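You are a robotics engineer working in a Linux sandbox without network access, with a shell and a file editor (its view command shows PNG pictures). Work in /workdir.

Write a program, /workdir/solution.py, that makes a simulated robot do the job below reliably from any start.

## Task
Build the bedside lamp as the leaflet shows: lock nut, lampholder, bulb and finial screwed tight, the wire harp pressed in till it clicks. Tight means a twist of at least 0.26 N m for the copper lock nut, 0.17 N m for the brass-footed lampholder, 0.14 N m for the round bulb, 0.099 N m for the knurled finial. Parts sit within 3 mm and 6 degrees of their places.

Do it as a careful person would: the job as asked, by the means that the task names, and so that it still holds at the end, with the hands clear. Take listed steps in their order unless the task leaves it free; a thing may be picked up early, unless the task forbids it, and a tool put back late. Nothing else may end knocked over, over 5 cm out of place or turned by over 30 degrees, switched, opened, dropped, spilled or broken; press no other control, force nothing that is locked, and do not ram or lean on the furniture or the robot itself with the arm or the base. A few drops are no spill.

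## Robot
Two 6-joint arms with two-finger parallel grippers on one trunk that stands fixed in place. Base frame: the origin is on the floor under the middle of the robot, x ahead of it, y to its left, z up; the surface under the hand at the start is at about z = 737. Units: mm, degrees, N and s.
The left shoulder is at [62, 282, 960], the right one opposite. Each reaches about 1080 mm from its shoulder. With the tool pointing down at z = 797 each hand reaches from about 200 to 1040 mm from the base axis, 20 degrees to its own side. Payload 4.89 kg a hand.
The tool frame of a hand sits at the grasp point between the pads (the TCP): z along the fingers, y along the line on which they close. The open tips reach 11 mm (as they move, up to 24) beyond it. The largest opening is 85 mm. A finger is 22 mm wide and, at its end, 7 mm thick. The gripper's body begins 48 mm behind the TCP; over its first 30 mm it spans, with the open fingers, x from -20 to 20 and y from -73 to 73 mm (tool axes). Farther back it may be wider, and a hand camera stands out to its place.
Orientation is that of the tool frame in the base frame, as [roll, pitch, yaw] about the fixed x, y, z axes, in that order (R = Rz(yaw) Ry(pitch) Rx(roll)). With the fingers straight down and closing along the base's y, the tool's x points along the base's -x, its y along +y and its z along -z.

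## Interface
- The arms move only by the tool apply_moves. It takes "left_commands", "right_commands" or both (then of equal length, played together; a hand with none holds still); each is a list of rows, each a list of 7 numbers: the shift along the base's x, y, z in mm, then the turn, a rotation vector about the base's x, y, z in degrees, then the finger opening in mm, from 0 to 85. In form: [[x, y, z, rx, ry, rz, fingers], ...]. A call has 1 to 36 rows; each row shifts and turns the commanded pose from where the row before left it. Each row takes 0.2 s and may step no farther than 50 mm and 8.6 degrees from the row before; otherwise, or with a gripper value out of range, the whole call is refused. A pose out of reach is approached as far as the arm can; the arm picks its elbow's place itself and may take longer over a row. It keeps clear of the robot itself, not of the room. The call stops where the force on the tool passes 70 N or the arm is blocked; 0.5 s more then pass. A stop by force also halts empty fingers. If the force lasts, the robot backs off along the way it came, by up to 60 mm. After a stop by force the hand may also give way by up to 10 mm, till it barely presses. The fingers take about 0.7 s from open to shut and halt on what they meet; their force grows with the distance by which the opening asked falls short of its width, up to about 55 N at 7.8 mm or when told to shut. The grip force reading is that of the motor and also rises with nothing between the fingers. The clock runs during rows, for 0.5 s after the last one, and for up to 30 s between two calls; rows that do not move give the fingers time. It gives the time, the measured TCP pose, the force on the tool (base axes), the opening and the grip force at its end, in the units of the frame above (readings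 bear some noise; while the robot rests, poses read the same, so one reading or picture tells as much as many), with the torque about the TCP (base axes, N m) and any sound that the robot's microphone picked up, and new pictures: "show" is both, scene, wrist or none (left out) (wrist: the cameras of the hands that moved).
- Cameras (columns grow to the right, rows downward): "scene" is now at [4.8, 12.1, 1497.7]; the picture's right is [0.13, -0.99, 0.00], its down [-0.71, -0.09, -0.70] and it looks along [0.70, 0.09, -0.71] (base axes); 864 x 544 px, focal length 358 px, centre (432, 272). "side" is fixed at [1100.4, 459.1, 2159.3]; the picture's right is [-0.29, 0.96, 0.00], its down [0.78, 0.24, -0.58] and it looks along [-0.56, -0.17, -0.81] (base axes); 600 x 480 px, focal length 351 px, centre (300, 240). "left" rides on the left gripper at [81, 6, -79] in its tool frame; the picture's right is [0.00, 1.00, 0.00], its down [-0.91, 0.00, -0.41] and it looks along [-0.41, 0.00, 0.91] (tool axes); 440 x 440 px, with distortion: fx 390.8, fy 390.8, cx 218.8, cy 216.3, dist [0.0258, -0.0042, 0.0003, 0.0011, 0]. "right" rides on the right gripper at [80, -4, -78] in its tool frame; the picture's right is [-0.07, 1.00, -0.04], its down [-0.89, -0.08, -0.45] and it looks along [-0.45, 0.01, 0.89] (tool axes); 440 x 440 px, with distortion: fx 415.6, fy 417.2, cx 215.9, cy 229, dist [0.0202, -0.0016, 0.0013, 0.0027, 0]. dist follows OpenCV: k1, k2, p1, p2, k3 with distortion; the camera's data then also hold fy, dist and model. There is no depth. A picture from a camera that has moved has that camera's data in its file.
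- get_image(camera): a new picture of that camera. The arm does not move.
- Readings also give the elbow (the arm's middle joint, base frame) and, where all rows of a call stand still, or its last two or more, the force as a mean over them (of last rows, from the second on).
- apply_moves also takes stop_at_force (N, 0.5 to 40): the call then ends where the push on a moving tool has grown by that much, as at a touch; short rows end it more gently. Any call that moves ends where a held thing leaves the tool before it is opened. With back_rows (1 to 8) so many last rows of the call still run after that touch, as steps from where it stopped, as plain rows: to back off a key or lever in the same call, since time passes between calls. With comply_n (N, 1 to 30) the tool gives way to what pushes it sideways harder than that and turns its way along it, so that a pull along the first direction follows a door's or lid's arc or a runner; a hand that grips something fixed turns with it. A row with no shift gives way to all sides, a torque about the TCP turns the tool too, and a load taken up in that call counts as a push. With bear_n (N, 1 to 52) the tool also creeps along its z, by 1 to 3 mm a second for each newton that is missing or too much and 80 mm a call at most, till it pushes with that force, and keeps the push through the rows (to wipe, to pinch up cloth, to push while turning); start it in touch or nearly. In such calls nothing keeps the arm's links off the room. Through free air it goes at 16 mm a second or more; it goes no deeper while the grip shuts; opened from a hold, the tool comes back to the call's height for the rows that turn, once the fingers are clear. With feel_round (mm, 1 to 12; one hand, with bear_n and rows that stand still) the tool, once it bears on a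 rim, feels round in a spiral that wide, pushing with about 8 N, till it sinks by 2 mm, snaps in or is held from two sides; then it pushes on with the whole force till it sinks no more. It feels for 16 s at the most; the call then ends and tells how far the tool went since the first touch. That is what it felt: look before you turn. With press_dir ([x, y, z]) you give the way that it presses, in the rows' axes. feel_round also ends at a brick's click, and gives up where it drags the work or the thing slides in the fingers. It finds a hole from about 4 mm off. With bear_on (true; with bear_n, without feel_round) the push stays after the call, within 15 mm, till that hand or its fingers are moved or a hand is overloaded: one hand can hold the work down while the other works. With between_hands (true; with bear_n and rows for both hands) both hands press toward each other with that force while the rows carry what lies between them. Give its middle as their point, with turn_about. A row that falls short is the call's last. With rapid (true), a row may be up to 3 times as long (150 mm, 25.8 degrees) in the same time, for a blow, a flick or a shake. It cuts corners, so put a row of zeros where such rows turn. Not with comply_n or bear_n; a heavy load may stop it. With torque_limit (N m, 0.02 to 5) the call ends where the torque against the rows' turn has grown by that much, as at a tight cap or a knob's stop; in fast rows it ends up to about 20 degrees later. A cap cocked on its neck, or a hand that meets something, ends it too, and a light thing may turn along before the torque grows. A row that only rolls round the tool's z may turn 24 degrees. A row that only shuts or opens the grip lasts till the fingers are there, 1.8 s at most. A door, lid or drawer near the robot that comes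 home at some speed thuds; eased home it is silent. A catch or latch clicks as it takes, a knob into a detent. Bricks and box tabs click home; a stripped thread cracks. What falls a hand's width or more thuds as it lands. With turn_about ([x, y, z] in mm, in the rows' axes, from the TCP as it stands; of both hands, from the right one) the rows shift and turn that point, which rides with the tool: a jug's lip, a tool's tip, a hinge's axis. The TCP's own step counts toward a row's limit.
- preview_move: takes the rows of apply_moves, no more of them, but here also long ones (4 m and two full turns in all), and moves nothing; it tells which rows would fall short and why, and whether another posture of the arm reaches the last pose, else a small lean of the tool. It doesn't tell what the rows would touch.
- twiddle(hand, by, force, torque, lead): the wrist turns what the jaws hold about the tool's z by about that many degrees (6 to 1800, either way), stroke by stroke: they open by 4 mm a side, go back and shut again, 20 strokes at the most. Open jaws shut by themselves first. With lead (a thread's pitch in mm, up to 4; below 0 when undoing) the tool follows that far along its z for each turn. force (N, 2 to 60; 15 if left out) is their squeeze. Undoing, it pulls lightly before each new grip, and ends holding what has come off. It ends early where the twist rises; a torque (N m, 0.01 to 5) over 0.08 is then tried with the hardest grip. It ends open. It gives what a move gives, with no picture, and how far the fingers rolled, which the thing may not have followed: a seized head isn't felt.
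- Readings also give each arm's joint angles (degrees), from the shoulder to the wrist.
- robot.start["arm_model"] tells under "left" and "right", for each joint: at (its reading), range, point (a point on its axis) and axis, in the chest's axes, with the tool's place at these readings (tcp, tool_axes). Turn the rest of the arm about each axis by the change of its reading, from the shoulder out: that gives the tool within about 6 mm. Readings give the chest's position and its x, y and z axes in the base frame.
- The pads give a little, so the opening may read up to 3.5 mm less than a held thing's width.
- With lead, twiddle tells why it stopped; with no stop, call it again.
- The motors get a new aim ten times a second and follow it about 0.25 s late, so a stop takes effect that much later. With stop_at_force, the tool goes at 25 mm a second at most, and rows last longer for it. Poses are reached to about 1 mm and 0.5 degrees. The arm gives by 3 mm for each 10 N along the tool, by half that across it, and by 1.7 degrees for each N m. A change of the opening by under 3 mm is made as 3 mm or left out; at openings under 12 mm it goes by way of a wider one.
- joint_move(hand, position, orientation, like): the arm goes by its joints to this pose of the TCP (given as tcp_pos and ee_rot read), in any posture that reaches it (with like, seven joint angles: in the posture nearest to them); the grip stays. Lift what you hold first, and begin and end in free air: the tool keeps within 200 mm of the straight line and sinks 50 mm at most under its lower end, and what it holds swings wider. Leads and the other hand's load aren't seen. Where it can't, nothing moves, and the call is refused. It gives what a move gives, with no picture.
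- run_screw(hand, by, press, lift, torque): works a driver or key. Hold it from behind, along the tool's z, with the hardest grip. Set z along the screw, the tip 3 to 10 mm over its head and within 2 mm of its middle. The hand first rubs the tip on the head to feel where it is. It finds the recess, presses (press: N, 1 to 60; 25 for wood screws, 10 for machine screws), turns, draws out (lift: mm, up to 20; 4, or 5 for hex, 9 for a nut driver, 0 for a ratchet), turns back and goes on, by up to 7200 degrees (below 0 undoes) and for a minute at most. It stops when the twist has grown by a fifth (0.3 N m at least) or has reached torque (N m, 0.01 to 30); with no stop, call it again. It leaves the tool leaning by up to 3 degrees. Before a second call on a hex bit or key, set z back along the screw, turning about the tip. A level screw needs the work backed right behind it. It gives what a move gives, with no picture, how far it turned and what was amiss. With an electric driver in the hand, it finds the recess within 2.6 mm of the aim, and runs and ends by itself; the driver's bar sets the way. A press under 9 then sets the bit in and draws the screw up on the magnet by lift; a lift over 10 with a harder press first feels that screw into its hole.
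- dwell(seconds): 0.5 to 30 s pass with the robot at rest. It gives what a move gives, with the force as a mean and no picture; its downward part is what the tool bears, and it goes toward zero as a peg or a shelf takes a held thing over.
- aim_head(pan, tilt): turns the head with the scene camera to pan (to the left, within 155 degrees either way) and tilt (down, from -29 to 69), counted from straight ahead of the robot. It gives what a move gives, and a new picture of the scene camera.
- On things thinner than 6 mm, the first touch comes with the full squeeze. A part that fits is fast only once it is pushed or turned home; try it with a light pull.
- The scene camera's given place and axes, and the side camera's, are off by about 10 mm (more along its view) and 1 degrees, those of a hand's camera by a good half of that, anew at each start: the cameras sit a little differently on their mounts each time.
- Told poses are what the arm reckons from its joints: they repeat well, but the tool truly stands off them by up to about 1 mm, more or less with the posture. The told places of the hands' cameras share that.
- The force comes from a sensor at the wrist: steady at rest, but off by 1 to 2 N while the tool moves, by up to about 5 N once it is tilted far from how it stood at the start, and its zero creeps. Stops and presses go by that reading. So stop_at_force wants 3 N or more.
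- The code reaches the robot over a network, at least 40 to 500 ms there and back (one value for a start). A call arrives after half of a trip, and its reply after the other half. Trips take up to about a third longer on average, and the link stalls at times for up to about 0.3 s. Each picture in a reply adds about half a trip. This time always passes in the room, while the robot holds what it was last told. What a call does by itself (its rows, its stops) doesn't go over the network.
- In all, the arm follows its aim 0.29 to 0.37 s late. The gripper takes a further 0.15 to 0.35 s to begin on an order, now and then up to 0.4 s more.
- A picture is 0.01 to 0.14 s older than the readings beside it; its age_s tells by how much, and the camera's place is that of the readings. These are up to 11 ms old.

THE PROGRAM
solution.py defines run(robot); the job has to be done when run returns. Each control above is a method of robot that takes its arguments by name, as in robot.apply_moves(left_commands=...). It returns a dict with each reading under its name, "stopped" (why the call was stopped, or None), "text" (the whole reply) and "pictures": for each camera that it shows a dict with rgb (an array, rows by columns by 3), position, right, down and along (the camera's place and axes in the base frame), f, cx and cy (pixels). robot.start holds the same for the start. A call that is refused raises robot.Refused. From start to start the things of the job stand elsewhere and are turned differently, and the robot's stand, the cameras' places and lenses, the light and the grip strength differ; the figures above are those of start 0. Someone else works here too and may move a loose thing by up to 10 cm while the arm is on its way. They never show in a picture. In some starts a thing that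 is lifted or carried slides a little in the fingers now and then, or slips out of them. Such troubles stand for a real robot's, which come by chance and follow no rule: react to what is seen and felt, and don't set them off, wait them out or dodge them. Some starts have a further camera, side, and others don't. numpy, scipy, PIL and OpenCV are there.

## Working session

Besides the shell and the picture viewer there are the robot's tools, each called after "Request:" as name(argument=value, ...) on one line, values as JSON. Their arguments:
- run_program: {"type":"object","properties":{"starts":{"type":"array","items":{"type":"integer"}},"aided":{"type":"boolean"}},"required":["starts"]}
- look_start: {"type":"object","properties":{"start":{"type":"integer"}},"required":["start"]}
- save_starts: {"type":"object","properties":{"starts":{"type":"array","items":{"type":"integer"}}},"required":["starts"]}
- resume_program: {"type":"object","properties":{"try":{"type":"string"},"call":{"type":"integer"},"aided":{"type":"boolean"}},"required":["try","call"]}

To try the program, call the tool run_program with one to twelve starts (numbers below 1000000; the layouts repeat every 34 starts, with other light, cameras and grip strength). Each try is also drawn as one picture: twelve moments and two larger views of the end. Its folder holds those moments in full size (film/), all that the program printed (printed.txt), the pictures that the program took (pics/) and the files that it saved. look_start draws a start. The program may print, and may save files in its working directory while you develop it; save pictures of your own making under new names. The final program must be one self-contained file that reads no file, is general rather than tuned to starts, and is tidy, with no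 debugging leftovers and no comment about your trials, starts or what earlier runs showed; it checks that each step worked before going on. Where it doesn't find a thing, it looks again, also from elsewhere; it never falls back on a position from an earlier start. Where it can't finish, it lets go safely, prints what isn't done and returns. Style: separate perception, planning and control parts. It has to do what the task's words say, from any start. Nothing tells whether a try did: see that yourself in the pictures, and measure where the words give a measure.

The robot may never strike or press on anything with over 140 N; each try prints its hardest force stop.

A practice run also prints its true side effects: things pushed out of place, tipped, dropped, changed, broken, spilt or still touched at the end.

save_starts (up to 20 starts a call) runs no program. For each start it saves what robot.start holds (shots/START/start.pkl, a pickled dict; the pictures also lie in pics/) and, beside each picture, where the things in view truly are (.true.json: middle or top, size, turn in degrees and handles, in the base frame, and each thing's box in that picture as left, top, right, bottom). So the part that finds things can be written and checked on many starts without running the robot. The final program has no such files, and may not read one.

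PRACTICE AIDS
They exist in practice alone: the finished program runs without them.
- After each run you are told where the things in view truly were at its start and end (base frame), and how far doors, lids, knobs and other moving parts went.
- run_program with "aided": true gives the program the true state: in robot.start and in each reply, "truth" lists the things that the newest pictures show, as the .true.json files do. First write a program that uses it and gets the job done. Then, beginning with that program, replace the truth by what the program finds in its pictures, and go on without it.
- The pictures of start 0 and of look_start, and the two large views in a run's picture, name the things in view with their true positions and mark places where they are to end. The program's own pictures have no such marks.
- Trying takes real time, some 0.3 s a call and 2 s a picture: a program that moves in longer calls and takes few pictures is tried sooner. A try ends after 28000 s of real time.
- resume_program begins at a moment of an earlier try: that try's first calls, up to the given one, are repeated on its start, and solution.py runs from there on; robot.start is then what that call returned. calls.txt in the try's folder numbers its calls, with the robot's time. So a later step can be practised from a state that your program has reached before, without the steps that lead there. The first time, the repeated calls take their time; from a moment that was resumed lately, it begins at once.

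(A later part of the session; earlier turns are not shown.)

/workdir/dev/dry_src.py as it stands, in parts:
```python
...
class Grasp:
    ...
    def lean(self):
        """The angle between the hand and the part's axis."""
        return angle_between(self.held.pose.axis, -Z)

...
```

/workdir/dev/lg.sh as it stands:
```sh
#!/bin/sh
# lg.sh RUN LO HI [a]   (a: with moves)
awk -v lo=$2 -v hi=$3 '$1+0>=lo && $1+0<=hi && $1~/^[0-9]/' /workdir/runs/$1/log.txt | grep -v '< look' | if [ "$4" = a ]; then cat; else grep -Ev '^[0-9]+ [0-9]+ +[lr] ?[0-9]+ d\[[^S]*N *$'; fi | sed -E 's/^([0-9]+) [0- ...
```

```bash
cd /workdir && W=175 dev/lg.sh 026_start59 724 1555 | grep -v "< track\|> sweep\|> confirm" | awk '!/find harp/ || $5>0.13' | head -70 | sed 's/ 0 0 0\]/]/; s/harp mid/mid/'
```

```text
746 < sight_resting shade mid[883.5 329.4 783.8] tilt0.0 dir101 ERR[-0.5 -1.6 0.8] Ttilt0 Tyaw100.0
746 < sight_resting finial mid[860 -219.8 746.9] tilt99.5 dir27 ERR[1 0.2 0.9] Ttilt100 Tyaw118.0
746 > check_lamp 
753 < locate_lamp 0.55 moved[-1.4 0.2 -0.3] foot mid[737.6 119 867.7] tilt0.0 dir23 ERR[-0.4 -1 40.7] Ttilt0 Tyaw107.0
753 < turn_to_saddle 22.9 -> 22.9 true [-157.0]
753 < find_on_lamp None
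753 > build =========== harp
862 !!SNAG in build the harp is not to be seen
862 > build =========== harp
962 !!SNAG in build the harp is not to be seen
962 > build =========== harp
1062 !!SNAG in build the harp is not to be seen
1101 < sight_resting shade mid[883.5 329.4 783.7] tilt0.0 dir100 ERR[-0.5 -1.6 0.7] Ttilt0 Tyaw100.0
1101 < sight_resting finial mid[860 -219.7 746.9] tilt99.4 dir28 ERR[1 0.3 0.9] Ttilt100 Tyaw118.0
1101 > build =========== harp
1140 < find harp 0.17 mid[871.4 -34 745.3] tilt88.6 dir110 ERR[-2.6 4 1.3] Ttilt86 Tyaw-160.0 (15.7s)
1140 < find harp 0.17 mid[871.4 -34 745.3] tilt88.6 dir110 ERR[-2.6 4 1.3] Ttilt86 Tyaw-160.0 (15.4s)
1147 < find harp 0.28 mid[872.2 -33.8 745] tilt89.3 dir108 ERR[-1.8 4.2 1] Ttilt86 Tyaw-160.0
1147 > sight_saddle 
1154 < locate_lamp 0.61 moved[-0.4 0.3 0] foot mid[737.2 119.2 867.7] tilt0.0 dir23 ERR[-0.8 -0.8 40.7] Ttilt0 Tyaw107.0
1154 < turn_to_saddle 22.9 -> 23.1 true [-157.0]
1154 < plan_part right harp tool [851.9 27 765.7] ax[-1.6 4.7 -57.1] yaw-71.6 lean94 cost62 held[129.3 0 10.3] goal [687.3 -228.6 747.1] ax[-35.6 44.9 0.7] yaw-141.5
1154 > take right harp tool [851.9 27 765.7] ax[-1.6 4.7 -57.1] yaw-71.6 lean94 cost62 held[129.3 0 10.3]
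1158 < sight_resting mid[873.9 -35.4 745.5] tilt88.1 dir110 ERR[-0.1 2.6 1.5] Ttilt86 Tyaw-160.0
1162 > set_down 
1164 < sight_load mid[647.7 -178.3 777.2] tilt88.1 dir128 ERR[-1.3 1.7 1.2] Ttilt87 Tyaw-142.0
1166 r15 d[0 0 -29] g0.0 stop4 -> [608.5 -127.3 764.1] F[0.3 -0.6 0.4] Tz0.03 w5.3 68.9N STOP:row 15 (right touch
1169 < sight_resting mid[648.5 -178.9 745.5] tilt88.1 dir129 ERR[-0.5 2.1 1.5] Ttilt86 Tyaw-142.0
1169 < plan_part left harp tool [608.1 -128.9 765.4] ax[-3.1 3.9 -57.1] yaw128.9 lean93 cost50 held[-129.5 0 10.7] goal [702.3 -211.6 744.8] ax[-49 29.6 1.9] yaw-121.0
1169 > take left harp tool [608.1 -128.9 765.4] ax[-3.1 3.9 -57.1] yaw128.9 lean93 cost50 held[-129.5 0 10.7]
1174 < sight_resting mid[646 -181.2 745.5] tilt88.2 dir127 ERR[-3 -0.2 1.5] Ttilt86 Tyaw-142.0
1178 > set_down 
1180 < sight_load mid[647.2 -178.7 777.2] tilt88.3 dir149 ERR[-2.8 -0.7 1.2] Ttilt87 Tyaw-121.0
1182 l15 d[0 0 -29] g0.0 stop4 -> [592.6 -145.5 765.4] F[1.2 -1.6 0.9] Tz-0.01 w5.3 68.2N STOP:row 15 (left touch
1185 < sight_resting mid[647.4 -178.5 745.7] tilt88.3 dir149 ERR[-2.6 0.5 1.7] Ttilt86 Tyaw-121.0
1185 < plan_part left harp tool [592.3 -145.5 765.5] ax[-4.3 2.6 -57.1] yaw149.1 lean93 cost49 held[-129.5 -0 10.5] goal [702.4 -211.4 745.1] ax[-49.1 29.4 1.7] yaw-120.8
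1185 > take left harp tool [592.3 -145.5 765.5] ax[-4.3 2.6 -57.1] yaw149.1 lean93 cost49 held[-129.5 -0 10.5]
1187 < sight_resting mid[646.7 -179.7 745.8] tilt88.2 dir148 ERR[-3.3 -0.7 1.8] Ttilt86 Tyaw-121.0
1191 > set_down 
1193 < sight_load mid[644.7 -170.6 779.1] tilt94.7 dir156 ERR[-5.3 7.4 4.1] Ttilt87 Tyaw-120.0
1198 < sight_resting mid[651.4 -187.1 743.1] tilt89.5 dir144 ERR[-0.6 0.9 -0.9] Ttilt86 Tyaw-128.0
1198 < plan_part left harp tool [597.8 -148.8 764.5] ax[0 0 -57.3] yaw144.4 lean90 cost56 held[-129.8 -0 21.9] goal [699.6 -215.7 747.5] ax[-46.6 33.3 0.5] yaw-125.5
1198 > take left harp tool [597.8 -148.8 764.5] ax[0 0 -57.3] yaw144.4 lean90 cost56 held[-129.8 -0 21.9]
1200 < sight_resting mid[650.6 -190.2 743.2] tilt89.2 dir141 ERR[-1.4 -2.2 -0.8] Ttilt86 Tyaw-128.0
1202 l15 d[0 0 -44.6] g16.3 stop4 -> [600 -148.5 768.5] F[0.9 -0.5 -0.2] Tz-0.01 w16.4 2.3N STOP:row 14 (left touch
1203 !!SNAG in take the hand met something above the harp
1203 > build =========== harp
1203 > sight_saddle 
1212 < locate_lamp 0.60 moved[0.1 -0.1 -0.2] foot mid[737.3 119.2 867.5] tilt0.0 dir23 ERR[-0.7 -0.8 40.5] Ttilt0 Tyaw107.0
1212 < turn_to_saddle 23.1 -> 22.9 true [-157.0]
1212 < plan_part right harp tool [599.7 -148.4 764.9] ax[0 0 -57.3] yaw-39.5 lean89 cost58 held[129.8 0 22.6] goal [637.1 -241.6 746.9] ax[9.4 56.5 0.8] yaw170.6
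1212 > take right harp tool [599.7 -148.4 764.9] ax[0 0 -57.3] yaw-39.5 lean89 cost58 held[129.8 0 22.6]
1215 < sight_resting mid[649.7 -187.8 743.3] tilt87.6 dir143 ERR[-1.3 2.2 -0.7] Ttilt86 Tyaw-126.0
1219 > set_down 
1221 < sight_load mid[647.5 -178.9 777.6] tilt89.1 dir80 ERR[0.5 3.1 -0.4] Ttilt88 Tyaw170.0
1223 r15 d[0 0 -29] g0.0 stop4 -> [659.7 -113 763.9] F[0.2 -0.3 0.8] Tz0.02 w5.3 66.8N STOP:row 15 (right touch
1226 < sight_resting mid[647.9 -179.6 744.9] tilt87.6 dir80 ERR[1.9 2.4 0.9] Ttilt86 Tyaw171.0
1226 < plan_part right harp tool [658.9 -114.6 765.2] ax[0 0 -57.3] yaw-99.7 lean88 cost51 held[129.7 0 23.1] goal [587.8 -200.8 743.8] ax[53.7 19.9 2.4] yaw110.5
1226 > take right harp tool [658.9 -114.6 765.2] ax[0 0 -57.3] yaw-99.7 lean88 cost51 held[129.7 0 23.1]
1228 < sight_resting mid[647.5 -179.9 744.9] tilt86.6 dir81 ERR[1.5 2.1 0.9] Ttilt86 Tyaw171.0
1232 > set_down 
1234 < sight_load mid[647.9 -178.6 776.4] tilt87.8 dir20 ERR[1.9 0.4 1.4] Ttilt87 Tyaw110.0
1236 r15 d[0 0 -29] g0.0 stop4 -> [710.1 -156.2 765.6] F[1.5 -0.8 0.2] Tz0.04 w5.3 69.0N STOP:row 15 (right touch
1239 < sight_resting mid[648.7 -179.4 744] tilt87.0 dir22 ERR[2.7 -0.4 -0] Ttilt86 Tyaw111.0
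1239 < plan_part right harp tool [709.5 -154.3 764.9] ax[0 0 -57.3] yaw-157.6 lean87 cost50 held[129.7 -0 24.2] goal [588.6 -202.9 745.7] ax[52.9 21.8 3] yaw112.7
1239 > take right harp tool [709.5 -154.3 764.9] ax[0 0 -57.3] yaw-157.6 lean87 cost50 held[129.7 -0 24.2]
1241 < sight_resting mid[648.6 -179.4 743.8] tilt87.1 dir22 ERR[2.6 -0.4 -0.2] Ttilt86 Tyaw111.0
1245 > set_down 
1247 < sight_load mid[647.9 -175.8 777.8] tilt85.3 dir19 ERR[2.9 3.2 -1.2] Ttilt86 Tyaw111.0
1252 < sight_resting mid[646.7 -179.8 745.1] tilt87.3 dir25 ERR[1.7 2.2 1.1] Ttilt86 Tyaw116.0
```

```bash
cd /workdir && cat > /tmp/a.py <<'EOF'
import re,glob,numpy as np
np.set_printoptions(precision=0,suppress=True)
for r in sorted(glob.glob('/workdir/runs/0[12][0-9]*/log.txt')):
    out=[];n=0;kind=None;g=None
    for l in open(r):
        m=re.search(r'> take \w+ (\w+) tool \[(.*?)\] .* lean(\d+)',l)
        if m: kind=m[1];z0=float(m[2].split()[2]);lean=m[3];n+=1;t0=int(l.split()[0])
        m=re.search(r'< track (\w+) backing ([\d.]+).*moved\[(.*?)\] turned\[(.*?)\]',l)
        if m: last=m
        if '< sight_load' in l:
            d=np.array(last[3].split(),float);a=np.array(last[4].split(),float);e=re.search(r'ERR\[(.*?)\]',l)
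            if np.linalg.norm(d)>3 or np.linalg.norm(a)>6: out.append(f"{l.split()[0]} {kind}{lean} slid{d}{np.linalg.norm(a):.0f}°"+(f" e{np.linalg.norm(np.array(e[1].split(),float)):.0f}" if e else ''))
        if 'held thing left' in l:
            z=float(re.search(r'-> \[(.*?)\]',l)[1].split()[2]);out.append(f"{l.split()[0]} {kind}{lean} LOST +{int(l.split()[0])-t0} h{z-z0:.0f}")
    if n>5: print(r.split('/')[-2].replace('_start','/'),n,'; '.join(out).replace('. ',' ').replace('.]',']').replace('  ',' '))
EOF
python3 /tmp/a.py
```

```text
020/40 14 
020/41 12 
020/43 16 217 saddle35 slid[-1 -3 1]3° e2
022/43 10 
023/44 18 354 lampholder60 slid[-1 -0 1]8° e2; 462 bulb35 slid[-0 -0 2]9° e1
023/46 17 
023/49 9 601 shade40 slid[-3 0 2]4° e7Traceback (most recent call last):
  File "/tmp/a.py", line 14, in <module>
    z=float(re.search(r'-> \[(.*?)\]',l)[1].split()[2]);out.append(f"{l.split()[0]} {kind}{lean} LOST +{int(l.split()[0])-t0} h{z-z0:.0f}")
            ~~~~~~~~~~~~~~~~~~~~~~~~~~~~^^^
TypeError: 'NoneType' object is not subscriptable
```

```bash
cd /workdir && sed -i "s/if 'held thing left' in l:/if 'held thing left' in l and '->' in l:/" /tmp/a.py; cp /tmp/a.py dev/slips.py; python3 dev/slips.py
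```

```text
020/40 14 
020/41 12 
020/43 16 217 saddle35 slid[-1 -3 1]3° e2
022/43 10 
023/44 18 354 lampholder60 slid[-1 -0 1]8° e2; 462 bulb35 slid[-0 -0 2]9° e1
023/46 17 
023/49 9 601 shade40 slid[-3 0 2]4° e7
023/53 19 104 barrel45 LOST +8 h43; 120 barrel45 LOST +6 h44; 229 ball50 LOST +9 h145; 317 ring40 LOST +8 h84; 662 bulb15 slid[-0 -0 0]16° e3
023/55 26 1026 finial80 slid[-2 0 2]8° e2
025/45 20 77 cup40 slid[ 2 -0 -4]2° e5
025/47 16 521 harp41 slid[7 1 2]3° e4; 567 harp36 LOST +8 h169
025/48 19 392 lampholder0 LOST +6 h44
025/49 24 680 harp41 slid[ 2 -0 5]1° e2; 741 finial85 LOST +11 h25; 772 finial85 LOST +7 h87
025/50 19 
025/51 17 56 cup40 slid[ 1 2 -3]1° e4
025/52 25 
025/54 16 555 bulb32 slid[-1 -0 2]26° e14
026/47 20 196 cone15 slid[ 3 -0 1]2° e3; 387 lampholder0 slid[-1 0 4]1° e1; 708 finial0 LOST +81 h141
026/48 24 179 ball50 LOST +8 h45; 417 lampholder50 LOST +8 h162
026/51 18 
026/53 18 64 cup45 LOST +8 h45
026/54 19 
026/56 17 
026/57 22 
026/58 18 784 finial0 slid[-4 0 -0]18° e1; 788 finial0 slid[3 0 1]17° e1
026/59 26 134 cup40 LOST +67 h149; 520 lampholder0 slid[-0 -0 4]0° e2; 696 harp41 slid[3 0 2]4° e8; 702 harp41 slid[ 2 -1 5]4° e3; 704 harp41 LOST +20 h255; 1180 harp93 slid[4 1 4]7° e3; 1193 harp93 slid[6 0 4]10° e10; 1247 harp87 slid[-1 -0 -0]11° e4; 1260 harp87 slid[ 0 -0 0]9° e3; 1273 harp87 slid[ 1 -0 0]13° e4; 1296 harp67 LOST +18 h272
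```

```bash
cd /workdir && W=165 dev/lg.sh 026_start59 66 84 a | sed 's/ 0 0 0\]/]/' | grep -v "plan_part" | cut -c1-150; W=165 dev/lg.sh 026_start59 85 134 | grep touch | awk '{printf "%s %s %s|",$12,$13,$14}' | cut -c1-500; echo; W=165 dev/lg.sh 026_start59 135 230 | grep -E "cup|enter|locate" | grep -v plan_part | head -14 | cut -c1-150
```

```text
66 l 1 d[0 0 0] g20.4 -> [737.3 119.2 919.3] F[-0.8 0.1 0.2] Tz0.01 w20.5 0.1N 
67 l 7 d[0 0 45] g20.4 -> [736.6 119 964.1] F[-0.4 0.3 0.3] Tz-0.03 w20.5 0.0N 
67 > take right cup tool [806.5 -15 763.6] ax[18.4 31.9 -43.9] yaw-120.0 lean40 cost41 held[11.3 0 22.4]
68 l14 d[-256.8 340.8 125.8 0 0 15] g20.4 -> [479.6 459.8 1090.5] F[-0.4 0.2 0.6] Tz-0.02 w20.5 0.1N 
69 r 1 d[0 0 0] g61.6 -> [480.1 -459.7 1090.1] F[-0.5 0.2 0.4] Tz0.01 w62.3 0.1N 
70 r23 d[326.5 445 -281.4 19.1 -33.1 60] g61.6 -> [806.5 -14.6 808.9] F[0.5 -1 -0.6] Tz0.11 w62.3 0.0N 
71 < track cup backing 0.80 hue 0.89 moved[-0.1 0.4 0.6] turned[0 0 0]
71 < sight_resting cup mid[809.3 -9.6 745.4] tilt0.0 dir0 ERR[0.3 0.4 1.4] Ttilt0 Tyaw-178.0
72 r 2 d[-0.1 0.4 0] g61.6 -> [806.5 -14.6 808.9] F[0.7 -0.9 -0.3] Tz0.12 w62.3 0.1N 
73 r14 d[0 0 -44.4] g61.6 stop4 -> [806.2 -14.8 764.2] F[1.1 -1 -0.9] Tz0.15 w62.3 0.0N 
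74 r 1 d[0 0 0] g0.0 -> [806.3 -14.7 767] F[0.6 -1.6 4.3] Tz0.19 w50.8 71.6N 
75 r 7 d[0 0 45] g0.0 -> [806.2 -14.4 809.3] F[1.1 -1 -0.9] Tz0.13 w50.8 70.6N 
75 > put_on 
76 r15 d[-53.1 94.6 157.4 0 0 -30] g0.0 -> [752.9 79.6 966.1] F[1 -0.9 -2.1] Tz0.10 w50.8 71.3N 
78 r 6 d[-42 72.7 0] g0.0 -> [711.4 152.8 966.7] F[1.4 -0.7 -1.2] Tz0.13 w50.8 70.9N 
79 < track cup backing 0.63 hue 0.82 moved[1.3 1.7 -0.3] turned[1.3 -0.5 -1.1]
79 < sight_load cup mid[715.1 157 947.2] tilt1.8 dir-30 ERR[-3.9 -1 3.2] Ttilt3 Tyaw148.0
79 < track foot backing 0.78 hue 0.91 moved[0.4 0.6 0.4] turned[0 0 0]
79 < locate_lamp 0.78 moved[0.4 0.6 0.4] foot mid[737.7 119.7 828.7] tilt0.0 dir0 ERR[0.7 -0.3 1.7] Ttilt0 Tyaw113.0
80 r 5 d[23.2 -37.5 -0.5 1.2 1.3 0] g0.0 -> [734.6 115.1 966.2] F[0.3 -0.6 -1.8] Tz0.07 w50.8 71.1N 
81 r 3 d[0 0 0] g0.0 -> [734.5 115.1 966.3] F[0.4 -0.1 -1.8] Tz0.04 w50.8 70.7N 
81 > enter [737.7 119.7 917.6] ax[0 0 57.3] yaw-30.0
82 r 5 d[0 0 -20.4] g0.0 -> [734.5 115 946.1] F[0.8 -0.7 -0.6] Tz0.12 w50.8 71.1N 
83 r10 d[0 0 -8] g0.0 stop4 -> [734.5 115 944.4] F[1.3 -0.2 1.1] Tz0.08 w50.8 70.7N STOP:row 7 (right touch
84 r 3 d[0 0 3] g0.0 -> [734.8 115.2 947.5] F[1.1 -0.7 -1.7] Tz0.10 w50.8 71.4N 
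[736.2 115.5 944.3]|[735.2 116.4 944.5]|[733.4 116.6 944.7]|[732.7 115.8 944.5]|[733.8 113.3 944.6]|[735.9 114.2 944.7]|[736.9 115.1 944.5]|[737.2 116.9 944.6]|[735.9 117.9 944.7]|[733.3 118.5 944.6]|[731.5 117.1 944.5]|[731.3 115.1 942.3]|[732.1 113.2 944.6]|[733.9 112.2 944.6]|[735 112.4 944.6]|[737.3 113.2 944.8]|

185 < locate_lamp 0.77 moved[-0.9 -1 -1.4] foot mid[736.7 118.7 827.4] tilt0.0 dir0 ERR[-0.3 -1.3 0.4] Ttilt0 Tyaw113.0
185 > build =========== cup
191 < find cup 0.83 cup mid[855.7 63.9 744.5] tilt0.0 dir0 ERR[-0.3 -1.1 0.5] Ttilt0 Tyaw-51.0
191 > take right cup tool [851.7 61.6 763.5] ax[31.9 18.4 -43.9] yaw-150.0 lean40 cost41 held[12.3 0 21.9]
196 < track cup backing 0.80 hue 0.92 moved[1.5 1.6 0.9] turned[0 0 0]
196 < sight_resting cup mid[857.2 65.5 745.4] tilt0.0 dir0 ERR[1.2 0.5 1.4] Ttilt0 Tyaw-51.0
204 < track cup backing 0.64 hue 0.81 moved[-0.1 -0 -0.6] turned[-0.6 -1 0.5]
204 < sight_load cup mid[715.8 155.3 946.9] tilt1.0 dir-0 ERR[-1.2 0.3 1.9] Ttilt1 Tyaw-49.0
204 < locate_lamp 0.78 moved[1.1 1.2 1.2] foot mid[737.8 119.9 828.6] tilt0.0 dir0 ERR[0.8 -0.1 1.6] Ttilt0 Tyaw113.0
206 > enter [737.8 119.9 917.5] ax[0 0 57.3] yaw0.0
208 < enter at [-0.3 0.1 -4.9]
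215 < find_on_lamp 0.74 over seat 0.2 cup mid[737.2 119.8 766.2] tilt0.1 dir-0 ERR[0.2 -0.2 1.2] Ttilt0 Tyaw-45.0
228 < locate_lamp 0.76 moved[-0.3 -0.1 0.3] foot mid[737.5 119.8 828.9] tilt0.0 dir-0 ERR[0.5 -0.2 1.9] Ttilt0 Tyaw113.0
230 > enter [737.5 119.8 917.7] ax[0 0 57.3] yaw15.0
```

```bash
cd /workdir && n=$(grep -m1 "bulb does not sit" runs/026_start54/log.txt | cut -d' ' -f1); W=150 dev/lg.sh 026_start54 $((n-22)) $((n+12)) | sed 's/ 0 0 0\]/]/' | grep -v "plan_part\|track foot"; echo; W=150 dev/lg.sh 026_start58 762 786 | sed 's/ 0 0 0\]/]/' | grep -v "plan_part\|track foot"
```

```text
448 > put_on 
452 < track bulb backing 0.51 hue 0.74 moved[-1 1 1.6] turned[-0.3 -0.6 -0.5]
452 < sight_load bulb mid[749.2 187.1 1028.8] tilt0.8 dir-104 ERR[-0.8 1.1 0.8] Ttilt0 Tyaw-32.0
452 < locate_lamp 0.52 moved[-0.6 0.8 -0.1] foot mid[759.5 146.4 855.9] tilt0.0 dir31 ERR[-0.5 1.4 16.9] Ttilt0 Tyaw176.0
454 > enter [759.5 146.4 968.3] ax[0 0 57.3] yaw-103.9
456 < enter at [-0.6 -0.4 -4.7]
457 r 9 d[0 0 -8.4] g39.9 stop4 -> [763.7 132.8 1013.9] F[0.7 -0.6 0.9] Tz0.09 w44.4 23.1N STOP:row 8 (right touch
457 < lower True over -0.5
459 r 7 d[0 0 45] g55.9 -> [763.8 133.1 1058.9] F[0.9 -0.2 0.3] Tz0.06 w56.4 0.0N heard: thud
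460 < find_on_lamp None
460 > check_lamp 
468 < locate_lamp 0.51 moved[3.2 -8.1 -0.1] foot mid[762.7 138.4 855.8] tilt0.0 dir31 ERR[0.7 0.4 16.8] Ttilt0 Tyaw176.0
468 < turn_to_saddle 31.1 -> 28.8 true [29.0]
468 < find_on_lamp None
468 !!SNAG in put_on the bulb does not sit in its place
468 > build =========== bulb
477 < find bulb 0.05 bulb mid[980.1 -181.1 765.2] tilt68.9 dir-80 ERR[258.1 -613.1 -4.8] Ttilt107 Tyaw142.0
477 < find bulb 0.05 bulb mid[980.1 -181.1 765.2] tilt68.9 dir-80 ERR[258.1 -613.1 -4.8] Ttilt107 Tyaw142.0
477 > sweep 

764 > set_down 
767 < track finial backing 0.49 hue 0.81 moved[0.4 1 0.6] turned[-0 -0.5 0]
767 < sight_load finial mid[655.8 -136.9 781.1] tilt24.3 dir160 ERR[0.8 2.1 0.1] Ttilt25 Tyaw-110.0
769 r15 d[0 0 -29] g11.9 stop4 -> [674.1 -145.6 754.2] F[-5.6 2.3 0.2] Tz0.20 w17.2 29.0N STOP:row 14 (right touch
772 < track finial backing 0.39 hue 0.93 moved[0.5 -0.3 -0] turned[0 0 0]
772 < sight_resting finial mid[661.7 -140 747.9] tilt0.0 dir-110 ERR[0.7 2 0.9] Ttilt0 Tyaw-110.0
772 > take left finial tool [661.7 -140 760.6] ax[0 0 -57.3] yaw144.9 lean0 cost27 held[-0 0 25.5]
776 < track finial backing 0.43 hue 0.82 moved[-1.4 -0.8 -0] turned[0 0 0]
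776 < sight_resting finial mid[660.3 -140.8 747.9] tilt0.0 dir-110 ERR[-0.7 1.2 0.9] Ttilt0 Tyaw-110.0
780 > put_on 
784 < track finial backing 0.31 hue 0.24 moved[-4 0.5 -0.4] turned[0.2 -17.9 1.4]
784 < sight_load finial mid[781.1 195.8 1059.1] tilt18.0 dir-94 ERR[0.1 -0.2 1.1] Ttilt0 Tyaw-91.0
784 < locate_lamp 0.57 moved[-0.5 0.1 0.3] foot mid[767.6 155.6 878.9] tilt0.0 dir13 ERR[-2.4 0.6 53.9] Ttilt0 Tyaw-91.0
```

```bash
cd /workdir; wc -l src/*.py; cat src/40_control.py
```

```text
   134 src/00_head.py
   378 src/10_models.py
   811 src/20_perception.py
   553 src/30_planning.py
   300 src/40_control.py
   511 src/50_job.py
  2687 total


# ======================================================================================
# Control
# ======================================================================================

TOUCH = 4  # the push at which a careful move stops
START_TURN = 100  # by how much a part is turned on to its thread before it is let go
SPIRAL = [np.zeros(3)] + [heading(yaw) * radius for radius, count in ((1.6, 6), (3.2, 10))
                          for yaw in np.arange(count) * 360 / count]


class Snag(Exception):
    """Something did not go as planned; the job looks again and retries."""


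class Bump(Snag):
    """An arm ran into something unforeseen."""


class Arm:
    """One arm with its gripper and its camera."""

    MOST_ROWS = 36

    def __init__(self, robot, readings, hand):
        self.robot, self.readings, self.hand = robot, readings, hand
        self.camera = Camera()
        self.aim = self.pose  # the pose asked for; the tool stands off it by what it presses with
        self.fingers = WIDE_OPEN  # the opening asked for
        self.grasp = None  # how it holds what it carries

    def _read(self, name):
        return np.array(self.readings[f'{self.hand}_{name}'], float)

    @property
    def pose(self):
        return Pose(self._read('tcp_pos'), Rotation.from_euler('xyz', self._read('ee_rot'), degrees=True).as_matrix())

    @property
    def opening(self):
        return float(np.clip(self._read('grip_width'), 0, WIDE_OPEN))

    @property
    def force(self):
        return self._read('contact_force')

    @property
    def twist(self):
        return self._read('wrist_torque')[2]

    @property
    def load(self):
        """What it carries, in the base frame."""
        return self.grasp and self.grasp.held.at(self.pose @ self.grasp.held.pose)

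    def heard(self, sound):
        return any(sound in line for line in self.readings['text'].splitlines() if 'heard' in line)

    def look(self):
        picture = self.robot.get_image(camera=self.hand)['pictures'][self.hand]
        return View(picture, self.camera, self.pose, self.opening, self.load)

    def play(self, path, **limits):
        """Steps through the poses, a row each; tells whether one of the limits stopped it."""
        for chunk in itertools.batched(path, self.MOST_ROWS):
            rows = []
            for pose in chunk:
                step = np.round(np.r_[pose.p - self.aim.p, turn_vector(pose.R @ self.aim.R.T), self.fingers], 1)
                self.aim = Pose(self.aim.p + step[:3], turn(step[3:6]) @ self.aim.R)
                rows.append(step.tolist())
            try:
                self.readings.update(self.robot.apply_moves(**{f'{self.hand}_commands': rows}, **limits))
                reason = self.readings['stopped'] or ('out of reach' in self.readings['text'] and 'out of reach')
            except self.robot.Refused as refusal:
                reason = f'a move was refused ({refusal})'
            if reason:
                self.aim = self.pose
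                if 'asked' in reason and limits:
                    return True
                raise (Bump if 'its limit' in reason or 'blocked' in reason else Snag)(reason)
        return False

    def rest(self):
        """Stands still for a moment; returns the mean force."""
        self.play([self.aim] * 3)
        return self.force

    def set_fingers(self, opening):
        self.fingers = float(np.clip(opening, 0, WIDE_OPEN))
        self.play([self.aim])

    @property
    def empty(self):
        return self.opening < self.fingers + 1.4

    def holds(self, width):
        return not self.empty and abs(self.opening - width) < 2.5 + 0.06 * width

    def follow(self, legs, pace=1.0):
        """Runs along the legs through free air, easing into and out of each."""
        path = []
        for leg in legs:
            count = int(np.ceil(leg.steps((25 if leg.plumb else 42) * pace, 8 * pace)))
            speeds = np.r_[0.3, 0.7, np.ones(max(count - 2, 0)), 0.7, 0.3, 0]
            path += [leg.at(share) for share in np.cumsum(speeds) / speeds.sum()]
        self.play(path)
        if length(self.pose.p - self.aim.p) > 8:
            self.aim = self.pose
            raise Snag('the arm fell short of a pose')
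        self.settle(path[-1])

    def settle(self, goal):
        """Makes a short move through free air, and corrects it if the tool ends off the goal."""
        for _ in range(2):
            leg = Leg(self.aim, goal)
            if leg.steps(0.2, 0.2) > 1:
                self.play([*map(leg.at, np.linspace(0, 1, int(leg.steps(6, 4)) + 2)[1:]), goal])
            if Leg(self.pose, goal).steps(1.1, 1.0) < 1:
                break
            self.aim = self.pose

    def shift(self, way):
        """Moves the aim, whether or not the tool is free to follow."""
        self.play([self.aim.shifted(way * share) for share in (*np.linspace(0, 1, int(length(way) / 4) + 2)[1:], 1, 1)])

    def feel(self, goal, slowly=4, force=TOUCH):
        """Moves straight to the goal, the last stretch slowly; tells whether it touched something first."""
        leg = Leg(self.aim, goal)
        distance = max(length(goal.p - leg.start.p), 0.1)
        marks = np.r_[np.arange(0, distance - slowly, 4.5), np.arange(max(distance - slowly, 0), distance, 1), distance]
        return self.play([*map(leg.at, marks[1:] / distance), goal], stop_at_force=force)

    def give(self, force):
        """The shift of the aim that adds this force to what the tool exerts, by the arm's springiness."""
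        axis = self.pose.axis
        return 0.17 * (force + axis * (axis @ force))

    def ease(self, free):
        """Yields to what the hand holds till the force is back at its free value."""
        for _ in range(5):
            if length(self.force - free) < 1.8:
                break
            self.shift(1.1 * self.give(self.force - free))

    def roll(self, angle, rate, pitch=0.0, aside=0.0, **limits):
        """Turns clockwise, seen from above, by at most `rate` a row, sinking by the pitch for each turn.

        The axis is the tool's own, or lies so far aside along the pads.
        """
        start = self.aim
        return self.play([start.turned(turn(-Z * done), start(X * aside)).shifted(-Z * pitch * done / 360)
                          for done in np.linspace(0, angle, int(abs(angle) / rate) + 2)[1:]], **limits)

    @property
    def wound(self):
        return wound(self.hand, self.pose)

    def close_on(self, grasp):
        """Comes down on a part from where it hovers and grips it."""
        self.settle(Pose(np.r_[grasp.tool.p[:2], self.aim.p[2]], grasp.tool.R))
        if self.feel(grasp.tool):
            short = self.pose.p[2] - grasp.tool.p[2]
            self.shift(Z * 2)
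            if short > 2.5:
                raise Snag(f'the hand met something above the {grasp.thing.kind.name}')
        else:
            self.settle(grasp.tool)
        self.set_fingers(grasp.width - grasp.thing.kind.squeeze)
        if not grasp.nudges and not self.holds(grasp.width):
            self.set_fingers(grasp.opening)
            raise Snag(f'the fingers did not close on the {grasp.thing.kind.name}')
        self.grasp = grasp

    def let_go(self):
        grasp, self.grasp = self.grasp, None
        self.set_fingers(grasp.opening)


def enter(arm, mouth, depth):
    """Feeds the held part in by this depth from the pose at which it meets its counterpart, feeling round if it must."""
    for offset in SPIRAL:
        tool = arm.grasp.tool_for(mouth.shifted(offset))
        arm.settle(tool.shifted(Z * 3))
        if not arm.feel(tool.shifted(-Z * depth), slowly=depth + 3) or arm.pose.p[2] < tool.p[2] - 0.7 * depth:
            return
        if arm.pose.p[2] > tool.p[2] + 2.5:
            mouth = mouth.shifted(Z * 1.5)
        arm.shift(Z * 3)
    raise Snag(f'the {arm.grasp.held.kind.name} does not go in')


def lower(arm, height, free):
    """Lowers the held part along what it is on to this height, yielding where it binds; tells whether it came to rest.

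    `free` is the force that was read while the part touched nothing.
    """
    stalls = 0
    while stalls < 7:
        before = arm.pose.p[2]
        if not arm.feel(arm.aim.shifted(Z * (height - 2.5 - arm.load.pose.p[2])), slowly=7):
            return False
        stalls += arm.pose.p[2] > before - 3
        if arm.load.pose.p[2] < height + 2 + min(stalls, 2):
            break
        arm.shift(-Z)
        binding = level(arm.force - free)
        arm.shift(Z + arm.give(binding) + 0.4 * unit(binding))
    return True


def press_till_click(arm, height, free, most=58):
    """Presses the held part straight down toward this height, ever harder; tells whether it clicked."""
    clicked = False
    for _ in range(25):
        resistance = arm.force - free
        if clicked or resistance[2] > most or arm.load.pose.p[2] < height - 4:
            break
        arm.shift(arm.give(-Z * 5 + 0.6 * level(resistance) * (resistance[2] > 3)))
        clicked = arm.heard('snap') or arm.heard('click')
    arm.shift(arm.give(arm.force - free))
    return clicked


def start_thread(arm, mouth, thread):
    """Sets the held part on its thread and turns it under a light push, till a light pull shows that it holds."""
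    for offset in SPIRAL[:7]:
        tool = arm.grasp.tool_for(mouth.shifted(offset))
        arm.settle(tool.shifted(Z * 4))
        free = arm.rest()
        if not arm.feel(tool.shifted(-Z * 8), slowly=12):
            break
        arm.shift(Z * (arm.give(arm.force - free)[2] - 1))
        arm.roll(START_TURN, 8, thread.pitch, aside=level(arm.load.pose.p - arm.pose.p) @ arm.pose.R[:, 0])
        arm.ease(free)
        arm.shift(Z * 2.2)
        if (free - arm.force)[2] > 2.2:
            return arm.ease(free)
        arm.shift(Z * 2)
        arm.roll(-START_TURN, 8)
    raise Snag(f'the thread does not take the {arm.grasp.held.kind.name}')


def centre_by_touch(arm, grasp):
    """Closes on a part of the lamp from two sides in turn, and each time yields till the lamp stands free."""
    for angle in (90, 0):
        arm.set_fingers(grasp.width + 7)
        arm.roll(angle - ROLL_LIMIT - arm.wound, 23)
        free = arm.rest()
        arm.set_fingers(grasp.width - 4)
        arm.rest()
        arm.ease(free)


def tighten(arm, grasp, thread):
    """Turns a seated part on in small steps till it is well tight; returns the twist that two steps in a row reached.

    The hand leans on the lamp meanwhile, so that the foot stays put, and leaves off if the pads slide down.
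    No torque limit is used here, as the wrist turns back a little after such a stop.
    """
    arm.set_fingers(grasp.width + 7)
    arm.roll(min(0, ROLL_LIMIT - 110 - arm.wound), 23)
    arm.rest()
    free, height, twists, reached = arm.twist, arm.pose.p[2], [0], 0
    arm.set_fingers(grasp.width - (6 if grasp.thing.kind.rolls else WIDE_OPEN))
    arm.shift(-Z * thread.lean)
    while reached < 1.4 * thread.tight + 0.12 and len(twists) * thread.nudge < (100 if reached > 0.06 else 30):
        arm.roll(thread.nudge, 4)
        twists.append(arm.twist - free)
        reached = max(reached, min(twists[-2:]))
        if arm.pose.p[2] < height - 2.3:
            break
    arm.shift(Z * thread.lean)
    return reached


def screw_down(arm, grasp, thread, expected):
    """Screws a part down stroke by stroke, slowly from two thirds of the expected turn on; returns the twist reached.

    If the pads slip before that is well over what is asked, a smaller margin will do after each new grip.
    """
    centre_by_touch(arm, grasp)
    turned, reached, margin = 0, 0, 1.3
    for _ in range(int(expected / (2 * ROLL_LIMIT)) + 12):
        arm.set_fingers(grasp.width + 7)
        arm.roll(-ROLL_LIMIT - arm.wound, 23)
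        arm.set_fingers(grasp.width - 4)
        if not arm.holds(grasp.width):
            raise Snag(f'the {grasp.thing.kind.name} is not between the fingers')
        pitch = thread.pitch * (turned < expected)
        quick = np.clip(0.67 * expected - turned, 0, 2 * ROLL_LIMIT)
        seated = any(arm.roll(angle, rate, pitch, torque_limit=0.08)
                     for angle, rate in ((quick, 23), (2 * ROLL_LIMIT - quick, 8)) if angle > 1)
        turned += arm.wound + ROLL_LIMIT
        twist = tighten(arm, grasp, thread) if seated else 0
        reached = max(reached, twist)
        if reached > margin * thread.tight and twist > 0.06:
            return reached
        margin = max(margin - 0.1 * (twist > 0.06), 1.03)
    raise Snag(f'the {grasp.thing.kind.name} does not get tight')
```

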